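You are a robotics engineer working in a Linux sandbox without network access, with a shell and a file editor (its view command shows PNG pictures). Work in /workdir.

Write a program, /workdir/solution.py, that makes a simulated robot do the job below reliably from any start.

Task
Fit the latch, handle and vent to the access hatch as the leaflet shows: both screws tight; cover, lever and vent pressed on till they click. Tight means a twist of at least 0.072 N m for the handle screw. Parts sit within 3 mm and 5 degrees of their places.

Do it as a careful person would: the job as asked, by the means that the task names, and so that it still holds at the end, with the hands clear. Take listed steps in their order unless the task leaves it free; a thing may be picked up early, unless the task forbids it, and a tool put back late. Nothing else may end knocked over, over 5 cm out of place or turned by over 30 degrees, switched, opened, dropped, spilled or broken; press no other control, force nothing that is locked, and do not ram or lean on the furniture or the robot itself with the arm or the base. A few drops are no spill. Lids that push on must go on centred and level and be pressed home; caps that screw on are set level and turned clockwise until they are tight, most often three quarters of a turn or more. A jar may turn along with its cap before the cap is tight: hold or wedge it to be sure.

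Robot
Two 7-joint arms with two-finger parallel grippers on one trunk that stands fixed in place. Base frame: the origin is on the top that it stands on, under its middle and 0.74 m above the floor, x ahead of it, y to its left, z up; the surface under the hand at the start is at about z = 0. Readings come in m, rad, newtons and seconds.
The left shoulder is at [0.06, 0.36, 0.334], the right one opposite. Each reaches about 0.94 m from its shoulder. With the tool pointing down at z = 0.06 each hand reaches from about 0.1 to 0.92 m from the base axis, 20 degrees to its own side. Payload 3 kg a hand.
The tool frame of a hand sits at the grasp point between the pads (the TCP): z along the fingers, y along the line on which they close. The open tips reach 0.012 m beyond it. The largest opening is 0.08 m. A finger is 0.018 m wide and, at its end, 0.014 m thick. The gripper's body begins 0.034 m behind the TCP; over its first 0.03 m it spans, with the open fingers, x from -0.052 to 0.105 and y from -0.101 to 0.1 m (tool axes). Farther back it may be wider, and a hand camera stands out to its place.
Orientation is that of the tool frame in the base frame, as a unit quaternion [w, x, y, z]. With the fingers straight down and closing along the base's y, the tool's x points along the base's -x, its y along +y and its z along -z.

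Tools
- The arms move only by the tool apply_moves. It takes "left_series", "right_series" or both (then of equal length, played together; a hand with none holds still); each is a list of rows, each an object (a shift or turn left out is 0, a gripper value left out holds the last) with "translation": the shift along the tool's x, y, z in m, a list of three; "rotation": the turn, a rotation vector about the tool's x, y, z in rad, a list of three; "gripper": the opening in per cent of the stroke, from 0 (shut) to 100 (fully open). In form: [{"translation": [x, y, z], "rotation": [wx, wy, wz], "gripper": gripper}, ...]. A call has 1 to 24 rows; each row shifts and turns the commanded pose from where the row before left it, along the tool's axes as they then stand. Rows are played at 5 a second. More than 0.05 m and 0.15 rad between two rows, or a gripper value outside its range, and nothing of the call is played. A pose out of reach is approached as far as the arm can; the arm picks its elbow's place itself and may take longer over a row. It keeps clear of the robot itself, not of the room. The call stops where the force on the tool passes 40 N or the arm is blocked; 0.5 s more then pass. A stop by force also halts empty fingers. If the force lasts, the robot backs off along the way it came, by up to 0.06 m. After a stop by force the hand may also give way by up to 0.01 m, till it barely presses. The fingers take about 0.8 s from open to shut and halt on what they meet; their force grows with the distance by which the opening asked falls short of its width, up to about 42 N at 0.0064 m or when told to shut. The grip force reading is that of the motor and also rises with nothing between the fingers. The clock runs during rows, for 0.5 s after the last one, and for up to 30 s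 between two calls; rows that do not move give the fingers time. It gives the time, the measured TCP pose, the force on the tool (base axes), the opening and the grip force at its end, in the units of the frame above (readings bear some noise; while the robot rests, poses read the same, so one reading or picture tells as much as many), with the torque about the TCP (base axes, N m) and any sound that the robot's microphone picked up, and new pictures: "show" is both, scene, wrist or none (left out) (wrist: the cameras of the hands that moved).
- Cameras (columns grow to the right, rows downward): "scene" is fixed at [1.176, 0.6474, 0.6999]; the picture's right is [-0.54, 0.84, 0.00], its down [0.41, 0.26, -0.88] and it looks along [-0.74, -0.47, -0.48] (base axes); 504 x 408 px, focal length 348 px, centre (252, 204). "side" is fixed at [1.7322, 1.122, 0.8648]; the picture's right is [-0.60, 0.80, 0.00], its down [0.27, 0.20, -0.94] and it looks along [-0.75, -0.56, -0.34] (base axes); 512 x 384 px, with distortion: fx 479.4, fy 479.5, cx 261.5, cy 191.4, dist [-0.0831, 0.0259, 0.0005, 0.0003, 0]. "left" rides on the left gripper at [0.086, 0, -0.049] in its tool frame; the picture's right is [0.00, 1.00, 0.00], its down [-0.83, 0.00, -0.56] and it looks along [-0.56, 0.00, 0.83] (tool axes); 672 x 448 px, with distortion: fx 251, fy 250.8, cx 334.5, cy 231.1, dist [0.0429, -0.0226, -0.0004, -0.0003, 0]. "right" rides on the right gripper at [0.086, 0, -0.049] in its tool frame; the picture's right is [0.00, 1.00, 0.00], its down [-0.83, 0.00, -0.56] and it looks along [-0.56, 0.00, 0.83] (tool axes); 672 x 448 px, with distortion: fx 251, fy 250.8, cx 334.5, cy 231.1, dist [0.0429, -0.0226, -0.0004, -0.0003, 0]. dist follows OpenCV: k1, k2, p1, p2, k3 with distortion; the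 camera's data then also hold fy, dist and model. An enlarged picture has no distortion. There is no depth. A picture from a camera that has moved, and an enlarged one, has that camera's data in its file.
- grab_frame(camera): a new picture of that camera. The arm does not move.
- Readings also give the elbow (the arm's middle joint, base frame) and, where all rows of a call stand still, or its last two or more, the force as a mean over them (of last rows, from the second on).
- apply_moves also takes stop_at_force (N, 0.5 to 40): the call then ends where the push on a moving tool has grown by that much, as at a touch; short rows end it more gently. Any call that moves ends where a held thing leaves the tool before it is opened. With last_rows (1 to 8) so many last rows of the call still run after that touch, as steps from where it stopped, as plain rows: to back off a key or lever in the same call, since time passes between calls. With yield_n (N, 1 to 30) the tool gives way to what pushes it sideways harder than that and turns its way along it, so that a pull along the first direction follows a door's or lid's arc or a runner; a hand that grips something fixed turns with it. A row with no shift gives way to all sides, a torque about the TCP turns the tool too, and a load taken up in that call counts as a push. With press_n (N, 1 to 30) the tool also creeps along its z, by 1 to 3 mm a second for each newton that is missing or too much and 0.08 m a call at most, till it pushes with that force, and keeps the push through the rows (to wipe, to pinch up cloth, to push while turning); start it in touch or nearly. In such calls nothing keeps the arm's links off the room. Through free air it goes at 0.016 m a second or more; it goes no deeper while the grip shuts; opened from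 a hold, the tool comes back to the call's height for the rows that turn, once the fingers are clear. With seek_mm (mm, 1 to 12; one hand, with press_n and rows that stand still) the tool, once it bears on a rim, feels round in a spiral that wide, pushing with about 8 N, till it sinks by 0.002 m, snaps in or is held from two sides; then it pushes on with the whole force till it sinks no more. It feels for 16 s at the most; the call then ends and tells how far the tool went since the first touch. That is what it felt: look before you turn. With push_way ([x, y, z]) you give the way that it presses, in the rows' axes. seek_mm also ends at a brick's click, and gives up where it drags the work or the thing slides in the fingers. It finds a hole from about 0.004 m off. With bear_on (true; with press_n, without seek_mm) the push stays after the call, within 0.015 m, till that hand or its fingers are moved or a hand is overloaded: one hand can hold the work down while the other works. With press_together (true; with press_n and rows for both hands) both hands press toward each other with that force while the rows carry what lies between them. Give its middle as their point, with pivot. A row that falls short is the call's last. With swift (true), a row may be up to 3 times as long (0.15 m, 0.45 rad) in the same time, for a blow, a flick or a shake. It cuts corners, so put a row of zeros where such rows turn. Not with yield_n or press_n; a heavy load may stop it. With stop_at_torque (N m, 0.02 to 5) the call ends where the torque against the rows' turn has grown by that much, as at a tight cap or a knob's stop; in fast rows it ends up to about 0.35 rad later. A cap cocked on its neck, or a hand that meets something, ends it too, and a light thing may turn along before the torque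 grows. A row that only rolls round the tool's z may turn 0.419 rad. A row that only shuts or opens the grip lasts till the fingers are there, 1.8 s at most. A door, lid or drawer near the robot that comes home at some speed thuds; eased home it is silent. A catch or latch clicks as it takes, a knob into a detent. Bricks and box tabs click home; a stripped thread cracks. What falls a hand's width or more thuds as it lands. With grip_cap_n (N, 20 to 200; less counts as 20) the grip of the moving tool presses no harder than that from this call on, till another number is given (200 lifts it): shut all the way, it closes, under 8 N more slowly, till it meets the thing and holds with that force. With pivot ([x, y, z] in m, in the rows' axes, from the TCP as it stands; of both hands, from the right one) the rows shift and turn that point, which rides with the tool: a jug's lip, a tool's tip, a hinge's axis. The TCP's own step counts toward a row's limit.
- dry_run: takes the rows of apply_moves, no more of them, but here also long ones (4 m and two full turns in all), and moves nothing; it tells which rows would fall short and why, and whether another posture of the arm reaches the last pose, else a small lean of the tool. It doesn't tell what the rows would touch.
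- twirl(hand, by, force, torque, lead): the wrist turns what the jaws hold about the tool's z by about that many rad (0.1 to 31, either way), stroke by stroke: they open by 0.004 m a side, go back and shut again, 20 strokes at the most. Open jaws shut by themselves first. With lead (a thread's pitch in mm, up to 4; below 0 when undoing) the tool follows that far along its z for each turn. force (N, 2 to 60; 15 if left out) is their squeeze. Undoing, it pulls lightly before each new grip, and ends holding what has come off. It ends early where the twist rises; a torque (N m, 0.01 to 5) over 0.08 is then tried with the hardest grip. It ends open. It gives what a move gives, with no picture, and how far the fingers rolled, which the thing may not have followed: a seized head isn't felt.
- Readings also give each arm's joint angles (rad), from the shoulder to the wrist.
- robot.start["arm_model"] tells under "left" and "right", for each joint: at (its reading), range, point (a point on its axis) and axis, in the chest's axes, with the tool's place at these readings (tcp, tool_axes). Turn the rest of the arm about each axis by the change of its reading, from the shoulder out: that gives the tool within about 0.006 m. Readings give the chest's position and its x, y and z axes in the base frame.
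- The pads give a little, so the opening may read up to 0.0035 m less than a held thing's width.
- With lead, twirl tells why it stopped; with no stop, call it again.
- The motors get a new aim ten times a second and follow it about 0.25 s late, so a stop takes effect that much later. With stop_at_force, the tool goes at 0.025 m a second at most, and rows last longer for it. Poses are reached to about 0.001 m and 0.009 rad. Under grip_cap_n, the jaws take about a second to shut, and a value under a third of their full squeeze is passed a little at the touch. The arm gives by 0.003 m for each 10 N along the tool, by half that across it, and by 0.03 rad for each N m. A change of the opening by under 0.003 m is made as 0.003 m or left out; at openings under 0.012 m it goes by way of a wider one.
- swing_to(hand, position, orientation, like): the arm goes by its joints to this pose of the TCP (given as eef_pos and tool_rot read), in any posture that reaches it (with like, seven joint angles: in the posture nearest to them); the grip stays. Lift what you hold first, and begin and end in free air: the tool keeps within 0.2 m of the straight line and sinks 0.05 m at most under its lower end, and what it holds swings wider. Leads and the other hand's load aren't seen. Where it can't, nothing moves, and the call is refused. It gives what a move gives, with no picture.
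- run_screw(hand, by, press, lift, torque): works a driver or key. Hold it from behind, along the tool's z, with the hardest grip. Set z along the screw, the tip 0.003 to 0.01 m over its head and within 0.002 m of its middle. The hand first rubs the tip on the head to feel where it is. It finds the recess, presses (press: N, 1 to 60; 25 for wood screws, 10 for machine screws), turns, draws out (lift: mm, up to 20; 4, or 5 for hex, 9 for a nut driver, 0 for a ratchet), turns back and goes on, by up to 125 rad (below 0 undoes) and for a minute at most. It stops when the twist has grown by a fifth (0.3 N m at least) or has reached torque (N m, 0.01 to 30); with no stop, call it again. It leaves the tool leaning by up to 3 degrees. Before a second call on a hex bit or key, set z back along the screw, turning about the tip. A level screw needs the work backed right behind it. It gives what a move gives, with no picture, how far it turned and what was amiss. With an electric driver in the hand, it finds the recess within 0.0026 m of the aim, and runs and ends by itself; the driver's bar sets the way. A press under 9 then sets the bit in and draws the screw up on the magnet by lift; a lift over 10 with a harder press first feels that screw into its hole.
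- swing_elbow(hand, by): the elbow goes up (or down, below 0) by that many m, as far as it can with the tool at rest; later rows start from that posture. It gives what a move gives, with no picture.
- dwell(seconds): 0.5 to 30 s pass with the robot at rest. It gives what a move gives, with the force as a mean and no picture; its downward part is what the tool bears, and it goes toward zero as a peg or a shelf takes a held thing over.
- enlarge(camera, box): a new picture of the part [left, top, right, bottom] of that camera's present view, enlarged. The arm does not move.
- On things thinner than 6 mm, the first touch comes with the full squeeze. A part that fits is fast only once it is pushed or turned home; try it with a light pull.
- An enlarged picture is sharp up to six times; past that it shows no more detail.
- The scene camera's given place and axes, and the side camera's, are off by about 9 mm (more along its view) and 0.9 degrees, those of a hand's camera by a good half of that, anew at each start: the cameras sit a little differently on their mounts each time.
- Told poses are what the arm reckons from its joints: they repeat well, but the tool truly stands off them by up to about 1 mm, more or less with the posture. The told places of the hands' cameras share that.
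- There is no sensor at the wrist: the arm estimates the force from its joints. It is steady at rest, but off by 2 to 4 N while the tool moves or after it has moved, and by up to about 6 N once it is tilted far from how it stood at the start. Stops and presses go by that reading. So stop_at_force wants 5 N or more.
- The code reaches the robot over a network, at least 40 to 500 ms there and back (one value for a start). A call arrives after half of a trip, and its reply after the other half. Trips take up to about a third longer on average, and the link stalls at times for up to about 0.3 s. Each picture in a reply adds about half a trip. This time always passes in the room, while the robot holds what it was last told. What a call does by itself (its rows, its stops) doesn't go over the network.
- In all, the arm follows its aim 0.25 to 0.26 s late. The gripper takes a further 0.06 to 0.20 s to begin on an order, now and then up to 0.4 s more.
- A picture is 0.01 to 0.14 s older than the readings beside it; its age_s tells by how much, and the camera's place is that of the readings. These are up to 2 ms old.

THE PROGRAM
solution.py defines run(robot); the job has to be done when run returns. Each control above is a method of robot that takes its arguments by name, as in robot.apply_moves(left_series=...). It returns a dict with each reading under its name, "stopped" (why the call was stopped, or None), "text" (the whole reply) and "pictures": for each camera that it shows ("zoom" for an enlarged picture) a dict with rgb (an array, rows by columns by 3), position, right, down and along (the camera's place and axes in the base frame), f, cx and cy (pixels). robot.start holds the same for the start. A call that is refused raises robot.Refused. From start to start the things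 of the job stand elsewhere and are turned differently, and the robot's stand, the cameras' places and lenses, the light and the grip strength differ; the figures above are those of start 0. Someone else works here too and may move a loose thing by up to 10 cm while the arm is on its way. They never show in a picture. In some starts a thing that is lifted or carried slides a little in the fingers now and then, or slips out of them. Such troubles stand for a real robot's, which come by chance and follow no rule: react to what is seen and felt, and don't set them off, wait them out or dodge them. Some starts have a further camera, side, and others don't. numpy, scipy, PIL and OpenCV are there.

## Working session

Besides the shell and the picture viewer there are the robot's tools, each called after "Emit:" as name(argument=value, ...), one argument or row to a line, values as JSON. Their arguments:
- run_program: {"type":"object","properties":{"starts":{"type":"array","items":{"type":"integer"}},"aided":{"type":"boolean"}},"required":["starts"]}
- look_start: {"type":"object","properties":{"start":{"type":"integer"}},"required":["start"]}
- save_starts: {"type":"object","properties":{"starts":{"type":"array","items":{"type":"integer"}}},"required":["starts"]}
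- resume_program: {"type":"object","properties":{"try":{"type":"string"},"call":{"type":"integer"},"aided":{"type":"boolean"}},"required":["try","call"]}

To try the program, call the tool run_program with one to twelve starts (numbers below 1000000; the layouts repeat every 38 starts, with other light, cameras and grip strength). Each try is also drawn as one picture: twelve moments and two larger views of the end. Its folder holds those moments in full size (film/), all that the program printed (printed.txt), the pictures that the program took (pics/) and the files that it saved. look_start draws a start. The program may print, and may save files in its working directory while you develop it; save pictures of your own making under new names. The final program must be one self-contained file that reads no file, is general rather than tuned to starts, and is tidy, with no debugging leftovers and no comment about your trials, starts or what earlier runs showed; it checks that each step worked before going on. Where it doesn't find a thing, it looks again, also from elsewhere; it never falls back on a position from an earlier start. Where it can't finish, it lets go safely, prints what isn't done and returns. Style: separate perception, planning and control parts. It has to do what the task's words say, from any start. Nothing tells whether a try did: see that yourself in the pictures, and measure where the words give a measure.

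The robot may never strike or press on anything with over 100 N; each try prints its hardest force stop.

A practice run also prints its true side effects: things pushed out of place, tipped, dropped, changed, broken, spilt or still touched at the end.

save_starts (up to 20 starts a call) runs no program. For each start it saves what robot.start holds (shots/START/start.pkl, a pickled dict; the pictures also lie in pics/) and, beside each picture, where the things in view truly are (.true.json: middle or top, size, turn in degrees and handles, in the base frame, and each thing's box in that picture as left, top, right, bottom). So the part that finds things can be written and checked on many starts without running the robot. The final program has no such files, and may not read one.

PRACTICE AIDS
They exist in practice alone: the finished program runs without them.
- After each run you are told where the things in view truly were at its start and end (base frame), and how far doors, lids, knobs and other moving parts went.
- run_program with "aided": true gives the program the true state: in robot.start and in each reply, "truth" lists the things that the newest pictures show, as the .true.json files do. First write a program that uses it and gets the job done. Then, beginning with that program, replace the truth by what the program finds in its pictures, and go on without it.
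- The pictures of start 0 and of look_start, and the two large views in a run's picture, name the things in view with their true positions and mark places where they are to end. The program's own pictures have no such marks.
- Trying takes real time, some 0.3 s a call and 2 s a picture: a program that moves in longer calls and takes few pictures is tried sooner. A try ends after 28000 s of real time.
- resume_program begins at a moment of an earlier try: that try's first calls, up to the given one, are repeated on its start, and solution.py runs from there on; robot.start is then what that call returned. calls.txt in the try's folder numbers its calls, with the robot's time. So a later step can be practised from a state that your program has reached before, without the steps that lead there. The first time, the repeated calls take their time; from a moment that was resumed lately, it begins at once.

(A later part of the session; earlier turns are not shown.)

View /workdir/runs/039_start269/film.png

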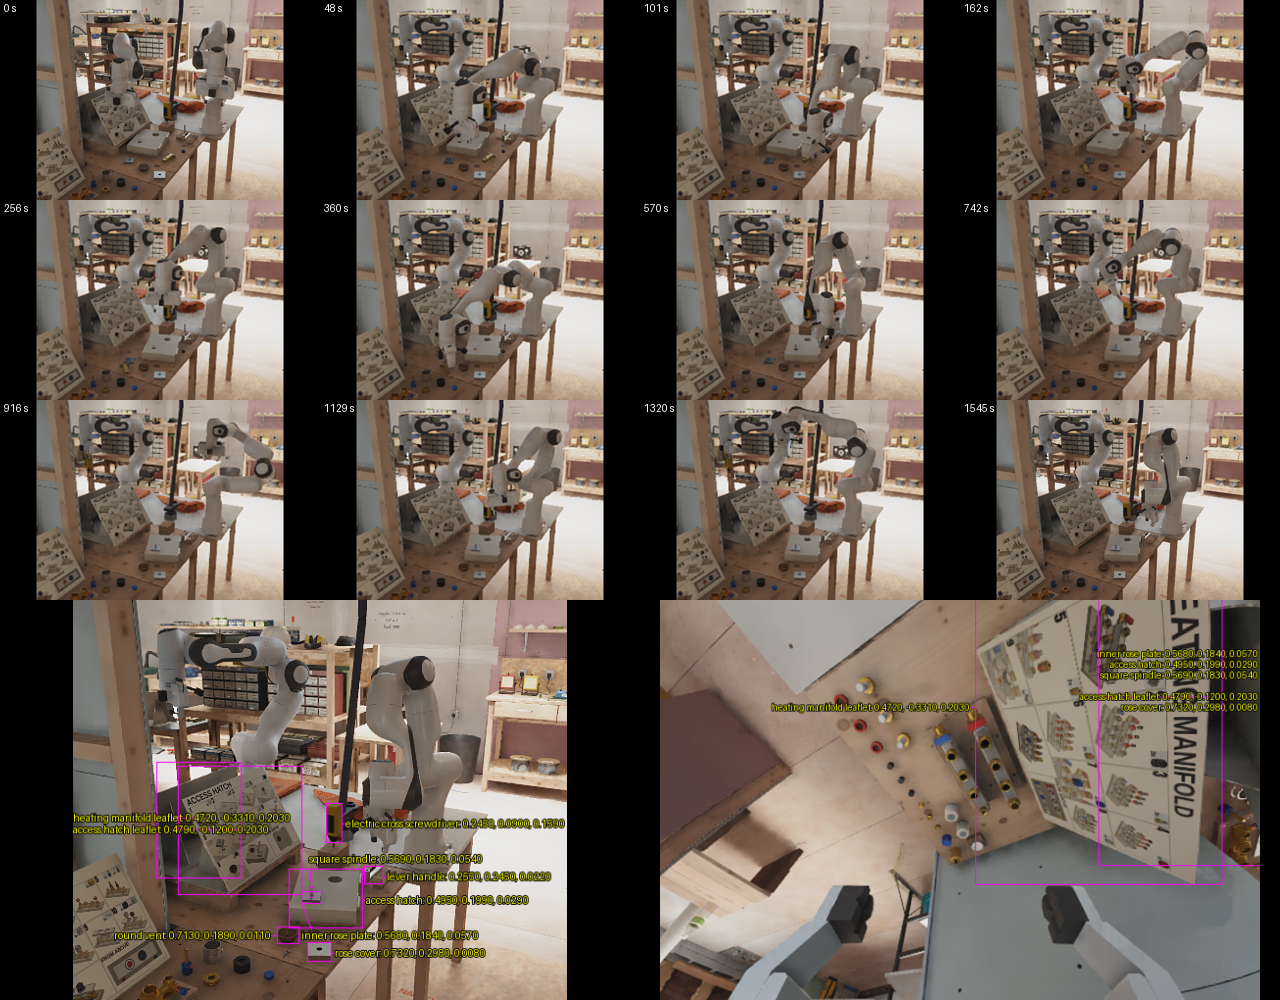

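```bash
cd /workdir; cat src/d_kinematics.py src/e_planning.py
```

```text
# ======================================================================================
# Planning: the arms
# ======================================================================================

def angle_about(axis, a, b):
    """The turn about an axis that takes the vectors a to the vectors b."""
    return np.arctan2(np.cross(a, b) @ axis, np.sum(a * b, -1) - (a @ axis) * (b @ axis))


def angles_about_two(first, second, a, b):
    """Both ways to take a to b by a turn about the second axis and then one about the first.

    The axes are at right angles. Each way comes with the mask of the rows for which it exists.
    """
    along_first, along_second = b @ first, a @ second
    rest = np.sum(a * a, -1) - along_first ** 2 - along_second ** 2
    across = np.sqrt(np.maximum(rest, 0))[:, None] * np.cross(first, second)
    middle = along_first[:, None] * first + along_second[:, None] * second
    return [(angle_about(first, c, b), angle_about(second, a, c), rest > 0)
            for c in (middle + across, middle - across)]


class Arm:
    """Kinematics of one arm, with its links as rows of spheres."""

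    def __init__(self, start, side):
        model = start["arm_model"][side]
        chest = frame(start["chest position"], np.array(start["chest axes"]).T)
        self.side = side
        self.low, self.high = np.array(model["range"]).T
        self.axes = unit(np.array(model["axis"]) @ chest[:3, :3].T)
        self.points = apply(chest, model["point"])
        self.tool = chest @ frame(model["tcp"], Rotation.from_matrix(np.array(model["tool_axes"]).T).as_matrix())
        straight = self.links(-np.array([model["at"]]))[0]
        self.axes = np.array([straight[i + 1, :3, :3] @ self.axes[i] for i in range(7)])
        self.points = np.array([apply(straight[i + 1], self.points[i]) for i in range(7)])
        self.tool = straight[7] @ self.tool
        self.shoulder, self.elbow, self.wrist = shoulder, elbow, wrist = self.points[[1, 3, 5]]
        upper, fore, across = self.axes[2], self.axes[4], self.axes[3]
        flange = apply(self.tool, (0, 0, -0.21))
        spheres = ([(0, shoulder - EZ * d, 0.085) for d in (0.1, 0.2, 0.28)]
                   + [(1, shoulder + self.axes[1] * d, 0.07) for d in (-0.06, 0.06)]
                   + [(2, shoulder + upper * np.sign(upper @ (elbow - shoulder)) * d, 0.068) for d in (0.1, 0.17, 0.24)]
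                   + [(3, elbow + across * d, 0.062) for d in (-0.055, 0.055)]
                   + [(5, wrist - fore * np.sign(fore @ (wrist - elbow)) * d, 0.066) for d in (0.3, 0.23, 0.16)]
                   + [(5, wrist - fore * np.sign(fore @ (wrist - elbow)) * d + self.axes[5] * side, 0.056)
                      for d in (0.09, 0) for side in (-0.07, 0, 0.03)]
                   + [(6, flange + self.tool[:3, 2] * d, 0.052) for d in (-0.035, 0.01)])
        self.sphere_links = np.array([link for link, _, _ in spheres])
        self.sphere_points = np.array([[*point, 1] for _, point, _ in spheres])
        self.radii = np.array([radius for _, _, radius in spheres])

    def links(self, joints):
        """For each posture, the motions of the foot and the seven links from the zero posture."""
        poses = np.tile(np.eye(4), (len(joints), 8, 1, 1))
        for i in range(7):
            step = np.tile(np.eye(4), (len(joints), 1, 1))
            step[:, :3, :3] = rotations(self.axes[i], joints[:, i])
            step[:, :3, 3] = self.points[i] - step[:, :3, :3] @ self.points[i]
            poses[:, i + 1] = poses[:, i] @ step
        return poses

    def forward(self, joints):
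        return self.links(np.array([joints]))[0, 7] @ self.tool

    def postures(self, pose, last=None):
        """The elbow-bent postures within the joint ranges that put the tool at the pose."""
        if last is None:
            last = np.arange(self.low[6] + 0.03, self.high[6], 0.06)
        motion = pose @ inverse(self.tool)
        seen = apply(inverse(motion), self.shoulder) - self.points[6]
        seen = rotations(self.axes[6], last) @ seen + self.points[6] - self.wrist
        upper, fore = self.shoulder - self.elbow, self.wrist - self.elbow
        cosine = (upper @ upper + fore @ fore - np.sum(seen ** 2, -1)) / (
            2 * np.linalg.norm(upper) * np.linalg.norm(fore))
        reached = np.abs(cosine) < 1
        last, seen = last[reached], seen[reached]
        bend = wrap(angle_about(self.axes[3], fore, upper) - np.arccos(cosine[reached]))
        found = [np.zeros((0, 7))]
        wanted = rotations(self.axes[3], -bend) @ upper - fore
        for fifth, sixth, exists in angles_about_two(self.axes[4], self.axes[5], seen, wanted):
            below = (rotations(self.axes[3], bend) @ rotations(self.axes[4], fifth)
                     @ rotations(self.axes[5], sixth) @ rotations(self.axes[6], last))
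            above = motion[:3, :3] @ below.transpose(0, 2, 1)
            along = np.tile(self.axes[2], (len(last), 1))
            for first, second, _ in angles_about_two(self.axes[0], self.axes[1], along, above @ self.axes[2]):
                rest = rotations(self.axes[1], -second) @ rotations(self.axes[0], -first) @ above
                third = angle_about(self.axes[2], self.axes[1], rest @ self.axes[1])
                found.append(np.column_stack([first, second, third, bend, fifth, sixth, last])[exists])
        found = np.vstack(found)
        return found[np.all((found > self.low) & (found < self.high), 1)]

    def spheres(self, links):
        """The centres of the spheres that wrap the arm, for each posture."""
        return np.einsum("nkij,kj->nki", links[:, self.sphere_links, :3], self.sphere_points)

    def slack(self, joints):
        """How far the postures are from the ends of the joint ranges."""
        return np.minimum(joints - self.low, self.high - joints).min(-1)

    def strain(self, joints):
        """A cost for postures near the ends of the ranges, stretched out or twisted round."""
        slack = self.slack(joints)
        near_end = 1.2 * np.maximum(1 - slack / 0.45, 0) ** 2 + 3 * np.maximum(1 - slack / 0.12, 0)
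        stretched = np.maximum(1.0 - joints[:, 3], 0)
        twisted_round = np.maximum(np.abs(joints[:, [2, 4]]) - 1.4, 0).sum(1) + 3 * np.maximum(0.1 - joints[:, 5], 0)
        return near_end + 2 * stretched + twisted_round + 0.1 * np.abs(joints[:, [2, 4]]).sum(1)


# ======================================================================================
# Planning: clearance and routes
# ======================================================================================

class Trouble(Exception):
    """A step did not work as it was planned."""


class Unreachable(Trouble):
    """The arm has no way to where it is wanted."""


class Cramped(Trouble):
    """The working hand has no room, and nothing that it could move would give it any."""


class Slid(Trouble):
    """A part no longer sits in the fingers as the plan has it."""


class Thing:
    """A part with its last known pose, which is None while it is lost or held."""

    def __init__(self, name, kind, pose=None, seat=None):
        self.name, self.kind, self.pose, self.seat = name, kind, pose, seat
        self.fitted = False
        self.is_tight = False
        self.presses = self.misses = self.sightings = 0
        self.taken_from = None
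        self.last_place = None
        self.searched = []

    @property
    def middle(self):
        return apply(self.pose, self.kind.middle)


class World:
    """What is known about the room."""

    MAST = (False, shift(-0.03, 0, 0.5), np.array([0.11, 0.07, 0.5]))
    UNSEEN = (False, shift(0.85, 0, 0), np.array([0.65, 1.2, 0.37]))
    BENCH_TOP = np.array([[-0.2, -0.1], [0.57, 0.27]])

    def __init__(self):
        self.bench = None
        self.is_surveyed = False
        self.hatch, self.driver = Thing("hatch", HATCH), Thing("driver", DRIVER)
        self.parts = [Thing(seat.name, seat.kind, seat=seat) for seat in SEATS]
        self.things = [self.hatch, self.driver, *self.parts]
        self.arms = {}
        self.sounds = ""
        self.mishaps = []

    def riders(self):
        """The parts that are in or on the hatch."""
        return [part for part in self.parts if part.fitted or part.pose is not None
                and is_inside(False, np.array([0.125, 0.095, 0.2]), apply(inverse(self.hatch.pose), part.middle))]

    def loose(self):
        return [part for part in self.parts if part.pose is not None and not part.fitted]

    def move_hatch(self, pose):
        for part in self.riders():
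            part.pose = rigid(pose @ inverse(self.hatch.pose) @ part.pose)
        self.hatch.pose = rigid(pose)

    def shapes(self, without=()):
        """The holders and the things, each with its pose."""
        fixed = [] if self.bench is None else [(HOLDERS, self.bench), (LEAFLET, self.bench)]
        return fixed + [(t.kind.shape, t.pose) for t in self.things if t.pose is not None and t not in without]

    def solids(self, without=()):
        return [solid for shape, pose in self.shapes(without) for solid in shape.placed(pose)]

    def obstacles(self, side, without=()):
        fixed = [self.UNSEEN] if self.bench is None else SURROUNDINGS.placed(self.bench)
        if self.bench is not None and not self.is_surveyed:
            fixed.append((True, self.bench, np.array([0.06, 0.06, 0.24])))
        others = [solid for other, solids in self.arms.items() if other != side for solid in solids]
        return Solids(fixed + [self.MAST] + others + self.solids(without))

    def overhang(self, points):
        """How far points lie beyond the edge of the bench."""
        local = apply(inverse(self.bench), points)[..., :2]
        return np.maximum(self.BENCH_TOP[0] - local, local - self.BENCH_TOP[1]).max(-1)


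class Solids:
    """Boxes and cylinders, with the distances of other things from them."""

    def __init__(self, placed):
        self.round, self.poses, self.halves = (np.array(column) for column in zip(*placed))
        self.spans = self.extents(slice(None), self.poses[:, :3, :3])

    def distances(self, points):
        axes = self.poses[:, :3, :3]
        local = points @ np.hstack(list(axes)) - np.einsum("oj,oji->oi", self.poses[:, :3, 3], axes).ravel()
        local = np.abs(local).reshape(points.shape[:-1] + (-1, 3))
        local[..., self.round, 0] = np.hypot(local[..., self.round, 0], local[..., self.round, 1])
        local[..., self.round, 1] = 0
        beyond = local - self.halves
        return np.linalg.norm(np.maximum(beyond, 0), axis=-1) + np.minimum(beyond.max(-1), 0)

    def extents(self, index, axes):
        """How far solids reach along axes that are given in their own frames."""
        sizes = np.abs(axes) * self.halves[index, None]
        return sizes[..., 2] + np.where(self.round[index, None], np.hypot(sizes[..., 0], sizes[..., 1]),
                                        sizes[..., 0] + sizes[..., 1])

    def lowest(self, poses):
        """The height of our lowest point, for each pose that we may be put in."""
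        placed = np.asarray(poses)[:, None] @ self.poses
        return (placed[..., 2, 3] - self.extents(slice(None), placed[..., 2:3, :3])[..., 0]).min(1)

    def gaps(self, others, poses, far=0.03, enough=-np.inf):
        """For each pose of the other solids and each of these, at least how far it is from all of ours.

        A pose is not looked at further once one of its gaps is found to be under enough.
        """
        placed = np.asarray(poses)[:, None] @ others.poses
        centres, spans = placed[..., :3, 3], others.extents(slice(None), placed[..., :3, :3])
        gaps = np.full(placed.shape[:2], far)
        for o, pose in enumerate(self.poses):
            offsets = centres - pose[:3, 3]
            n, k = np.nonzero(np.all(np.abs(offsets) - spans - self.spans[o] < gaps[..., None], -1)
                              & (gaps.min(1, keepdims=True) >= enough))
            if not len(n):
                continue
            theirs, offset = placed[n, k, :3, :3].transpose(0, 2, 1) @ pose[:3, :3], offsets[n, k] @ pose[:3, :3]
            apart = np.full(len(n), -np.inf)
            for axes_of in (self.face_axes, self.edge_axes):
                near = np.nonzero(apart < gaps[n, k])[0]
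                if len(near):
                    axes = axes_of(theirs[near], offset[near])
                    along = np.abs(axes @ offset[near, :, None])[..., 0] - self.extents([o], axes)
                    along -= others.extents(k[near], axes @ theirs[near].transpose(0, 2, 1))
                    apart[near] = np.maximum(apart[near], along.max(1))
            gaps[n, k] = np.minimum(gaps[n, k], apart)
        return gaps

    @staticmethod
    def face_axes(theirs, offset):
        radial = unit(offset[:, None] * (1, 1, 0) + 1e-7)
        return np.concatenate([np.broadcast_to(np.eye(3), theirs.shape), theirs, radial], 1)

    @staticmethod
    def edge_axes(theirs, _):
        return unit(np.concatenate([theirs @ skew(axis) for axis in np.eye(3)], 1) + 1e-7)


@functools.lru_cache(maxsize=None)
def hand_solids(millimetres):
    return Solids(hand_shape(millimetres * MM).solids)


class Space:
    """The room that one arm has, with its fingers at some opening and maybe a load between them.

    A load is a kind and its pose in the tool frame.
    """

    BODY_MARGIN = np.where(np.arange(len(hand_shape(0).solids)) < 8, 0, 2 * MM)
    ARM_MARGIN = 8 * MM
    FOOT_MARGIN = 18 * MM
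    FREE = 12 * MM
    CLUTTER = 56 * MM

    def __init__(self, world, arm, opening, load=None, without=()):
        self.world, self.arm, self.load = world, arm, load
        self.obstacles = world.obstacles(arm.side, without)
        self.hand = hand_solids(round(opening / MM))
        self.carried = None if load is None else Solids(load[0].shape.placed(load[1]))

    def hand_gaps(self, poses):
        return (self.obstacles.gaps(self.hand, poses) - self.BODY_MARGIN).min(1)

    def gaps(self, poses):
        """The clearance in free air, which begins above whatever may lie on the bench unnoticed."""
        gaps = np.minimum(self.hand_gaps(poses), self.hand.lowest(poses) - self.CLUTTER)
        if self.load is not None:
            gaps = np.min([gaps, self.obstacles.gaps(self.carried, poses).min(1), self.carried.lowest(poses) - self.CLUTTER], 0)
        return gaps

    def arm_gaps(self, joints):
        """The clearance of the links from the room, and of forearm and hand from the arm's own foot."""
        arm, links = self.arm, self.arm.links(joints)
        centres, tools = arm.spheres(links), links[:, 7] @ arm.tool
        moving, lower, outer = arm.sphere_links >= 2, arm.sphere_links <= 2, arm.sphere_links >= 5
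        room = self.obstacles.distances(centres[:, moving]).min(-1) - arm.radii[moving]
        own = (np.linalg.norm(centres[:, outer, None] - centres[:, None, arm.sphere_links <= 1], axis=-1)
               - arm.radii[outer, None] - arm.radii[arm.sphere_links <= 1])
        in_tool = (centres[:, lower] - tools[:, None, :3, 3]) @ tools[:, :3, :3]
        hand = self.hand.distances(in_tool).min(-1) - arm.radii[lower]
        return np.min([room.min(1) - self.ARM_MARGIN, own.min((1, 2)) - self.FOOT_MARGIN, hand.min(1)], 0)

    def postures(self, *poses):
        """Postures at the first pose from which the arm can glide through the others, and their costs.

        In a glide the arm goes on to whichever posture is nearest.
        """
        later = None
        for index, pose in reversed(list(enumerate(poses))):
            joints = self.arm.postures(pose)
            costs = np.where(self.arm.slack(joints) > 0.02, 0.0, np.inf)
            if later is not None:
                distance, angle = difference(pose, poses[index + 1])
                nearest = np.linalg.norm(joints[:, None] - later[0], axis=-1).argmin(1)
                is_smooth = np.abs(joints - later[0][nearest]).max(1) < 0.2 + 6 * distance + 1.5 * angle
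                costs = np.maximum(costs, np.where(is_smooth, later[1][nearest], np.inf))
            good = np.nonzero(costs < np.inf)[0]
            if len(good):
                gaps = self.arm_gaps(joints[good])
                crowding = np.where(gaps < 0, np.inf, 1.5 * np.maximum(1 - gaps / (20 * MM), 0))
                costs[good] = np.maximum(costs[good], self.arm.strain(joints[good]) + crowding)
            later = joints, costs
            if not np.any(costs < np.inf):
                break
        return joints[costs < np.inf], costs[costs < np.inf]

    def best_posture(self, now, *poses):
        """The best of these postures for an arm that comes from the given one, and its cost."""
        joints, costs = self.postures(*poses)
        if not len(joints):
            return None, np.inf
        costs = costs + 0.3 * np.abs(joints - now).max(1) + 0.1 * np.linalg.norm(joints - now, axis=1)
        return joints[np.argmin(costs)], costs.min()

    def lifted(self, pose, least=0.0):
        """The pose raised till the hand is in free air, or None."""
        poses = np.array([moved(pose, EZ * height) for height in np.arange(least, least + 0.24, 0.01)])
        free = np.nonzero(self.gaps(poses) > self.FREE + 4 * MM)[0]
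        return poses[free[0]] if len(free) else None

    def can_swing(self, a, b):
        shares = np.linspace(0, 1, 3 + int(np.abs(b - a).sum() / 0.06))
        joints = a + shares[:, None] * (b - a)
        tools = self.arm.links(joints)[:, 7] @ self.arm.tool
        places = tools[:, :3, 3]
        line = places[0] + shares[:, None] * (places[-1] - places[0])
        if np.linalg.norm(places - line, axis=1).max() > 0.16 or places[:, 2].min() < line[:, 2].min() - 0.04:
            return False
        if self.load is not None:
            overhang, leans = self.world.overhang(places), np.arccos(-tools[:, 2, 2].clip(-1, 1))
            if overhang.max() > max(overhang[[0, -1]].max() + 5 * MM, -0.04):
                return False
            if leans.max() > leans[[0, -1]].max() + 25 * DEG:
                return False
        for gaps, wanted in ((self.gaps(tools), self.FREE), (self.arm_gaps(joints), 0)):
            if gaps.min() < min(wanted, gaps[0] - 1 * MM, max(gaps[-1] - 1 * MM, wanted / 2)):
                return False
        return True

    def stops_between(self, a, b, random):
        """Postures that a route may pass through, in ever wider batches."""
        ends = [self.arm.forward(a), self.arm.forward(b)]
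        for wide in (0, 0, 0.5, 1, 1, 1.5, 1.5):
            batch = []
            for share, height in itertools.product((0, 0.25, 0.5, 0.75, 1), (0.04, 0.12)):
                near = np.clip(a + share * (b - a) + random.normal(0, 0.5 * wide, 7), self.arm.low, self.arm.high)
                pose = self.arm.forward(near)
                pose[:3, 3] = blend(*ends, share)[:3, 3] + random.normal(0, 0.01 + 0.05 * wide, 3)
                pose[2, 3] = max(pose[2, 3], 0.05) + height * (1 + wide)
                pose = self.lifted(pose)
                joints = [] if pose is None else self.postures(pose)[0]
                if len(joints):
                    batch.append(joints[np.argmin(np.linalg.norm(joints - near, axis=1))])
            yield batch

    def route(self, a, b):
        """The postures to swing through from a to b, or None."""
        if self.can_swing(a, b):
            return [b]
        nodes, checked = [a, b], {(0, 1): False}
        for batch in self.stops_between(a, b, np.random.default_rng(1)):
            nodes += batch
            heights = np.array([self.arm.forward(node)[2, 3] for node in nodes])
            costs = 0.8 + 1.35 * np.abs(np.array(nodes)[:, None] - nodes).max(-1) + (2 if self.load is None else 6) * heights
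            while True:
                for edge, passable in checked.items():
                    costs[edge] = costs[edge] if passable else np.inf
                before = csgraph.dijkstra(costs, indices=0, return_predecessors=True)[1]
                if before[1] < 0:
                    break
                chain = [1]
                while chain[0]:
                    chain.insert(0, before[chain[0]])
                for i, j in zip(chain, chain[1:]):
                    if (i, j) not in checked:
                        checked[i, j] = self.can_swing(nodes[i], nodes[j])
                    if not checked[i, j]:
                        break
                else:
                    return [nodes[i] for i in chain[1:]]
        return None
```

```bash
cd /workdir; cat src/f_choices.py src/g_control.py
```

```text
# ======================================================================================
# Planning: views and grasps
# ======================================================================================

def downward(yaw, pitch=0.0):
    """The tool pointing down with its camera facing along yaw; pitch turns the camera downward."""
    return rotations(EZ, yaw) @ rotations(EY, pitch) @ np.diag([-1.0, 1.0, -1.0])


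def cheapest(space, now, options, count=1, limit=12):
    """Of options (cost, poses), so many of the best that the arm can reach, as (cost, poses, posture)."""
    found = []
    for cost, poses in sorted(options, key=lambda option: option[0]):
        if len(found) >= limit or len(found) >= count and cost >= found[count - 1][0]:
            break
        posture, strain = space.best_posture(now, *poses)
        if posture is not None:
            found = sorted([*found, (cost + strain, poses, posture)], key=lambda option: option[0])
    return found[:count]


def plan_views(hand, points, distance, slant, earlier=(), azimuth=None, without=()):
    """Tool poses that show the points well, and from another side than earlier eyes did."""
    space, solids, middle = hand.space(), hand.world.solids(without), points.mean(0)
    offset = place_of(hand.TOLD_MOUNT)
    options = []
    for around, lean, scale in itertools.product(np.arange(16) * math.pi / 8, (0, -14 * DEG, 14 * DEG), (1, 1.4, 1.9)):
        way = bearing(around, slant + lean)
        eye = middle + way * distance * scale
        cost = 5 * hidden(points, eye, solids).mean() + abs(lean) + 1.5 * (scale - 1)
        cost += sum(4 * max(0.0, 0.8 - angle_between(way, other - middle)) for other in earlier)
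        cost += 0 if azimuth is None else 2 * abs(wrap(around - azimuth))
        rotation = downward(around + math.pi, max(0.0, 26 * DEG - slant - lean) + min(0.0, 45 * DEG - slant - lean))
        pose = frame(eye - rotation @ offset, rotation)
        if hand.load is not None:
            cost += 8 * pose[2, 3] + 30 * max(0.0, hand.world.overhang(place_of(pose)) + 0.06)
        options.append((cost + 0.2 * difference(pose, hand.pose)[1], [pose]))
    free = space.gaps([poses[0] for _, poses in options]) > Space.FREE + 5 * MM
    return cheapest(space, hand.joints, itertools.compress(options, free), 4)


def plan_rest(hand):
    """A pose high over the arm's own foot, out of the other arm's way."""
    side = np.sign(hand.arm.shoulder[1])
    return frame(hand.arm.shoulder + (0.27, 0.14 * side, 0.17), downward(0.5 * side))


class Grasps:
    """Ways to hold a part: tool poses in its frame, the points pinched, the widths there and costs."""

    TIP = 12 * MM

    def __init__(self, rows):
        self.poses, self.points, self.widths, self.costs = (np.array(column) for column in zip(*rows))

    @classmethod
    def in_use(cls, hand):
        return cls([(inverse(hand.load[1]), np.zeros(3), hand.opening + 1 * MM, 0.0)])


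@functools.lru_cache(maxsize=None)
def grasps_of(kind):
    """All the ways to hold a kind of part in which only the pads touch it."""
    rows, own = [], Solids(kind.shape.solids)
    for rank, (point, axis, width, past) in enumerate(kind.pinches):
        spots = [(0, depth) for depth in np.linspace(3 * MM, Grasps.TIP - past, 7 if past < 9 * MM else 1)]
        if 0 < past < 9 * MM:
            spots += itertools.product((-4.5 * MM, 4.5 * MM), np.arange(5 * MM, Grasps.TIP - past, 1.7 * MM)[[0, -1]])
        poses, costs = [], []
        for sign, angle, (across, depth) in itertools.product((1, -1), np.arange(48) * 7.5 * DEG, spots):
            rotation = rotations(axis, angle) @ axes_from(np.cross(axis, EY if axis[0] == 1 else EX), sign * axis)
            shallow = (depth - 3 * MM) / max(Grasps.TIP - past - 3 * MM, 1 * MM)
            poses.append(frame(point - rotation @ (across, 0, depth), rotation))
            costs.append(0.15 * rank + 0.8 * shallow ** 2 + 40 * abs(across))
        gaps = own.gaps(hand_solids(round(width / MM + 3)), poses)
        clear = (gaps[:, 4:].min(1) > 1 * MM) & (gaps[:, :4].min(1) > 0.8 * MM)
        rows += [(poses[i], point, width, costs[i]) for i in np.nonzero(clear)[0]]
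    return Grasps(rows)


Reach = collections.namedtuple("Reach", "cost grasp held opening tool out over is_nudged")


class Access:
    """The ways in which a hand can get at a part that is at some pose, to take it or to leave it there.

    Empty, the hand comes from "out" or goes there; with the part it passes through "over".
    The part travels the given way for its last stretch. With a nudge, a turn about the vertical
    and a shift toward one finger, the hand stands off by so much and the closing fingers move the part.
    """

    def __init__(self, hand, kind, pose, play, without=(), way=-0.03 * EZ, grasps=None, wanted=True, nudge=(0, 0)):
        self.hand, self.kind, self.pose, self.way, self.without = hand, kind, pose, way, without
        self.grasps = grasps = grasps or grasps_of(kind)
        self.part, self.solved, self.is_nudged = Solids(kind.shape.placed(pose)), {}, any(nudge)
        copies = pose @ np.array(kind.symmetries)
        upward = np.einsum("ci,gij->gcj", copies[:, 2, :3], grasps.poses[:, :3, :3])
        lean, roll = np.arccos(-upward[..., 2].clip(-1, 1)), np.arcsin(np.abs(upward[..., 1]).clip(0, 1))
        most_roll = 8 * DEG if kind.is_round and len(grasps.costs) > 1 else 40 * DEG
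        # Pinched by its ends, a part that is askew would be turned away instead of into line.
        wanted = wanted & ((grasps.widths < 1.6 * kind.radius) | (nudge[0] == 0))
        possible = (lean < 62 * DEG) & (roll < most_roll) & wanted[:, None]
        self.grasp, self.copy = np.nonzero(possible)
        self.costs = 0.6 * (lean[possible] / (30 * DEG)) ** 2 + 2 * roll[possible]
        self.tools = copies[self.copy] @ grasps.poses[self.grasp]
        room = play + 2 * abs(nudge[1]) + min(2 * kind.radius, 0.06) * math.sin(abs(nudge[0]))
        self.openings = np.minimum(grasps.widths[self.grasp] + room, hand.FULL_OPENING)
        if self.is_nudged:
            points = np.einsum("nij,nj->ni", copies[self.copy, :3, :3], grasps.points[self.grasp]) + copies[self.copy, :3, 3]
            self.tools[:, :3, 3] -= points
            self.tools = turn(EZ, nudge[0]) @ self.tools
            self.tools[:, :3, 3] += points + unit(self.tools[:, :3, 1] * (1, 1, 0)) * nudge[1]
        for tool in hand.world.mishaps:
            self.costs[(np.einsum("nij,ij->n", self.tools[:, :3, :3], tool[:3, :3]) > 2.93)
                       & (np.linalg.norm(self.tools[:, :3, 3] - tool[:3, 3], axis=1) < 15 * MM)] = np.inf
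        self.obstacles = hand.world.obstacles(hand.side, without)
        for opening in set(self.openings):
            these = np.nonzero(self.openings == opening)[0]
            self.costs[these] += self.tightness(opening, self.tools[these])
        self.priors = np.full(len(grasps.costs), np.inf)
        np.minimum.at(self.priors, self.grasp, self.costs)
        self.usable = self.priors < np.inf

    def tightness(self, opening, tools):
        fingers = hand_solids(round(opening / MM))
        gaps = self.obstacles.gaps(fingers, tools, 8 * MM, 0.0) - Space.BODY_MARGIN
        tips, body = gaps[:, :4].min(1), gaps[:, 4:].min(1)
        free = (tips > 0.5 * MM) & (body > 0)
        if self.is_nudged and free.any():
            free[free] = self.part.gaps(fingers, tools[free], 2 * MM).min(1) > 1.5 * MM
        return np.where(free, 0.4 * np.maximum(1 - tips / (2 * MM), 0) + 0.5 * np.maximum(1 - body / (6 * MM), 0), np.inf)

    def way_out(self, space, tool):
        """The poses by which the empty hand gets clear: straight up, or first back along the fingers."""
        play = np.clip(self.part.gaps(space.hand, [tool]).min() - 1 * MM, 0, 2 * MM)
        for back in (0, 0.025, 0.045, 0.08):
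            turning = tool @ shift(z=-back)
            poses = [blend(tool, turning, share) for share in np.linspace(0, 1, 7)[1:-1]]
            poses += [moved(turning, EZ * height) for height in np.arange(0, 0.25, 0.01)]
            from_part = self.part.gaps(space.hand, poses).min(1)
            # Fingers that had to back out from under the part must be well clear of it before they rise.
            from_part[5:] -= 6 * MM if back else play
            gaps = np.minimum(space.hand_gaps(poses), from_part)
            free = np.nonzero(np.minimum(gaps, space.hand.lowest(poses) - Space.CLUTTER)[8:] > Space.FREE + 4 * MM)[0]
            if len(free) and gaps[:8 + free[0]].min() > 0:
                return [turning, poses[8 + free[0]]] if back else [poses[8 + free[0]]]
        return None

    def way_over(self, space, tool):
        """The poses by which the hand gets clear with the part. It may brush what the part lay against."""
        start = moved(tool, -self.way)
        upright = self.way[2] < 0
        for back in (0, 0.025, 0.045, 0.08) if upright else (0,):
            lifted = tool if back else start
            turning = moved(lifted, EZ * 3 * MM) @ shift(z=-back) if back else start
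            over = space.lifted(turning)
            if over is not None:
                poses = [blend(a, b, share) for a, b in ((tool, turning), (turning, over)) for share in np.arange(1, 9) / 8]
                brushing = self.obstacles.gaps(space.carried, [tool, *poses]).min(1)
                if space.hand_gaps(poses).min() > -0.5 * MM and brushing.min() > min(brushing[0], 0) - 2 * MM:
                    return [turning, over]
        return None

    def reach(self, row):
        hand, index, tool = self.hand, self.grasp[row], self.tools[row]
        empty = Space(hand.world, hand.arm, self.openings[row], None, self.without)
        held = inverse(self.kind.symmetries[self.copy[row]] @ self.grasps.poses[index])
        loaded = Space(hand.world, hand.arm, self.grasps.widths[index], (self.kind, held), self.without)
        if self.is_nudged:
            before, after = (self.obstacles.gaps(loaded.carried, [pose]).min() for pose in (self.pose @ inverse(held), tool))
            if after < min(before, 0) - 1.5 * MM:
                return None
        if not len(empty.postures(tool)[0]):
            return None
        out = self.way_out(empty, tool)
        over = out and self.way_over(loaded, tool)
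        if not over:
            return None
        cost = self.costs[row] + empty.best_posture(hand.joints, *out[::-1], tool, *over)[1]
        return Reach(cost, index, held, self.openings[row], tool, out, over, self.is_nudged) if cost < np.inf else None

    def solve(self, index):
        """The best reach with one of the grasps, or None."""
        if index not in self.solved:
            rows, best = np.nonzero((self.grasp == index) & (self.costs < np.inf))[0], None
            priors = self.costs[rows] + [0.3 * difference(self.tools[row], self.hand.pose)[1] for row in rows]
            for prior, row in sorted(zip(priors, rows)):
                if best is not None and prior >= best.cost:
                    break
                reach = self.reach(row)
                best = reach if best is None or reach and reach.cost < best.cost else best
            self.solved[index] = best
            if best is None:
                self.priors[index], self.usable[index] = np.inf, False
        return self.solved[index]


class Choice:
    """Accesses to several places as one. Each comes with the cost of choosing it."""

    def __init__(self, options):
        self.options, self.grasps = options, options[0][1].grasps
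        self.priors = np.min([cost + access.priors for cost, access in options], 0)
        self.usable = self.priors < np.inf

    def solve(self, index):
        reaches = [reach._replace(cost=reach.cost + cost) for cost, access in self.options
                   if access.usable[index] and (reach := access.solve(index))]
        if not reaches:
            self.priors[index], self.usable[index] = np.inf, False
        return min(reaches, key=lambda reach: reach.cost, default=None)


def best_transfer(*accesses, patience=80):
    """The cost and the reaches of the best grasp that serves at all the places, or None."""
    grasps = accesses[0].grasps
    priors = grasps.costs + sum(access.priors for access in accesses)
    best, found = None, 0
    for _ in range(patience):
        index = np.argmin(priors)
        if priors[index] == np.inf or best is not None and (priors[index] > best[0] - 0.5 or found > 5):
            break
        reaches = list(itertools.takewhile(bool, (access.solve(index) for access in accesses)))
        alike = np.einsum("gij,ij->g", grasps.poses[:, :3, :3], grasps.poses[index, :3, :3]) > 2.9
        priors[alike] += 0.05 if len(reaches) == len(accesses) else 0.7
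        priors[index] = np.inf
        if len(reaches) == len(accesses):
            found += 1
            cost = grasps.costs[index] + sum(reach.cost for reach in reaches)
            best = (cost, *reaches) if best is None or cost < best[0] else best
    return best


# ======================================================================================
# Control: one arm with its gripper and camera
# ======================================================================================

class Hand:
    FULL_OPENING = 0.08
    TOLD_MOUNT = frame((0.086, 0, -0.049), axes_from((-0.5623, 0, 0.8269), (-0.8269, 0, -0.5623)))

    def __init__(self, robot, side, world):
        self.robot, self.side, self.world = robot, side, world
        self.arm = Arm(robot.start, side)
        self.load = None
        self.read(robot.start)
        self.aim = self.pose
        self.mount, self.camera_shifts = np.eye(4), []
        self.lens = self.picture_of(robot.start["pictures"][side])

    def read(self, reply):
        w, x, y, z = reply[f"{self.side}_tool_rot"]
        self.pose = frame(reply[f"{self.side}_eef_pos"], Rotation.from_quat([x, y, z, w]).as_matrix())
        self.joints = np.array(reply[f"{self.side}_joint angles"])
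        self.opening = reply[f"{self.side}_finger_gap"]
        self.force = np.array(reply[f"{self.side}_wrist_force"])
        self.world.sounds += reply.get("heard") or ""
        centres = self.arm.spheres(self.arm.links(self.joints[None]))[0]
        # Near the other arm's foot, the robot would swing its elbow away by itself.
        radii = self.arm.radii + np.where(self.arm.sphere_links <= 1, 0.055, 0.02)
        self.world.arms[self.side] = ([(True, frame(c), np.full(3, r)) for c, r in zip(centres, radii)]
                                      + [(False, self.pose @ shift(0.025, 0, -0.08), np.array([0.11, 0.13, 0.12]))])
        return reply

    def space(self, opening=None, without=()):
        return Space(self.world, self.arm, self.opening if opening is None else opening, self.load, without)

    def go(self, pose, *onward, posture=None, without=()):
        """Swings through free air to the pose, in a posture from which it can glide through the onward ones."""
        if posture is None:
            posture = self.space(without=without).best_posture(self.joints, pose, *onward)[0]
        for _ in range(3):
            route = None if posture is None else self.space().route(self.joints, posture)
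            if route is None or all(map(self.swing, route[:-1])) and self.swing(route[-1], pose):
                break
        if not self.is_at(pose):
            raise Unreachable("there is no free way for the arm")

    def is_at(self, pose):
        return max(difference(self.aim, pose)) < 1e-4

    def go_to_any(self, options):
        """Goes to the start of the first of the options (cost, poses, posture) that it can get to."""
        for _, poses, posture in options:
            with contextlib.suppress(Unreachable):
                self.go(poses[0], posture=posture)
                return poses
        raise Unreachable("the arm can't reach the place")

    def swing(self, joints, pose=None):
        """Goes by the joints and tells whether the arm kept to them.

        A swing that is refused is made in halves, or along a straight line once it is short.
        """
        pose = self.arm.forward(joints) if pose is None else pose
        x, y, z, w = Rotation.from_matrix(pose[:3, :3]).as_quat()
        try:
            self.settle(pose, self.read(self.robot.swing_to(hand=self.side, position=pose[:3, 3].tolist(),
                                                            orientation=[w, x, y, z], like=joints.tolist())))
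        except self.robot.Refused:
            if np.abs(joints - self.joints).max() > 0.45:
                return self.swing((self.joints + joints) / 2) and self.swing(joints, pose)
            self.glide(self.arm.forward((self.joints + joints) / 2), pose)
        if not self.is_at(pose):
            raise Unreachable("the arm did not get to where it was sent")
        return np.abs(joints - self.joints).max() < 0.4

    def settle(self, wanted, reply):
        """Keeps track of the pose that the motors aim at, and of whether the load is still there."""
        distance, angle = difference(self.pose, wanted)
        give = 8 * MM + 0.4 * MM * np.linalg.norm(self.force)
        self.aim = self.pose if reply["stopped"] or distance > give or angle > 0.1 else wanted
        is_slack = self.opening < 1 * MM or reply[f"{self.side}_grasp_force"] < 2
        if self.load is not None and (is_slack or "left the" in (reply["stopped"] or "")):
            name, self.load = self.load[0].name, None
            raise Trouble(f"the {name} slipped out of the fingers")

    def play(self, rows, **options):
        return self.read(self.robot.apply_moves(**{f"{self.side}_series": rows}, **options))

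    def glide(self, *poses, step=15 * MM, **options):
        """Moves along straight lines through the poses, by at most a step per row. Tells how far short it ended."""
        path = [self.aim]
        for pose in poses:
            distance, angle = difference(path[-1], pose)
            count = max(1, math.ceil(max(distance / step, angle / min(8 * step, 0.14))))
            path += [blend(path[-1], pose, (i + 1) / count) for i in range(count)]
        for first in range(0, len(path) - 1, 24):
            part = path[first:first + 25]
            steps = [inverse(a) @ b for a, b in zip(part, part[1:])]
            reply = self.play([{"translation": s[:3, 3].tolist(), "rotation": vector_of(s[:3, :3]).tolist()}
                               for s in steps], **options)
            self.settle(part[-1], reply)
            if self.aim is not part[-1]:
                break
        return difference(self.pose, poses[-1])[0]

    def feel_along(self, *poses, force=8, step=4 * MM):
        """Glides till it meets something. A stop that does not come again at the same place was no touch."""
        poses, before = list(poses), np.inf
        while True:
            short = self.glide(poses[0], step=step, stop_at_force=force)
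            if short < 1.5 * MM and len(poses) > 1:
                poses, before = poses[1:], np.inf
            elif short < 1.5 * MM or before - short < 2 * MM:
                return difference(self.pose, poses[-1])[0]
            else:
                before = short
                self.glide(blend(self.pose, poses[0], -3 * MM / short))

    def get_clear(self):
        """Lifts the hand into free air."""
        lifted = self.space().lifted(self.aim)
        if lifted is not None and difference(lifted, self.aim)[0] > 1 * MM:
            self.glide(lifted, step=8 * MM)

    def set_opening(self, opening):
        if abs(opening - self.opening) > 1.5 * MM:
            self.play([{"gripper": float(np.clip(100 * opening / self.FULL_OPENING, 0, 100))}])

    def open_wide(self, *places):
        """Takes the empty fingers out of the camera's view, if there is room for that here and at the places."""
        is_free = self.load is None and self.space(self.FULL_OPENING).gaps([self.pose, *places]).min() > Space.FREE
        if is_free:
            self.set_opening(self.FULL_OPENING)
        return is_free

    def grip(self, force):
        """Shuts the fingers. A stop by force halts them, so they are then told again."""
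        for _ in range(3):
            if not self.play([{"gripper": 0}], grip_cap_n=force)["stopped"]:
                return
            self.aim = self.pose

    def zoom(self, points, margin=0.0, is_of_load=False):
        """An enlarged picture of the part of the view that holds the points."""
        pixels, depth = self.lens.project(np.array(points), self.pose @ self.TOLD_MOUNT @ self.mount)
        low, high = np.clip([pixels.min(0), pixels.max(0)], 0, self.lens.size)
        half = (high - low) / 2 + margin * self.lens.focal / depth.min()
        half = self.lens.size / 2 * np.clip((2 * half / self.lens.size).max(), 1 / 6, 1)
        middle = np.clip((low + high) / 2, half, self.lens.size - half)
        reply = self.robot.enlarge(camera=self.side, box=[*(middle - half).tolist(), *(middle + half).tolist()])
        picture = self.picture_of(reply["pictures"]["zoom"])
        self.pose = picture.told @ inverse(self.TOLD_MOUNT)
        picture.in_the_way = hand_shape(self.opening).placed(self.pose)[:9]
        if self.load is not None and not is_of_load:
            picture.in_the_way += self.load[0].shape.placed(self.pose @ self.load[1])
        return picture

    def wide_picture(self):
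        return self.picture_of(self.robot.grab_frame(camera=self.side)["pictures"][self.side])

    def picture_of(self, data):
        """The camera's told places stand off the tool's readings by a steady shift, which is taken out."""
        self.camera_shifts.append(data["position"] - place_of(self.pose @ self.TOLD_MOUNT))
        return Picture({**data, "position": data["position"] - np.median(self.camera_shifts, 0)}, self.mount)
```

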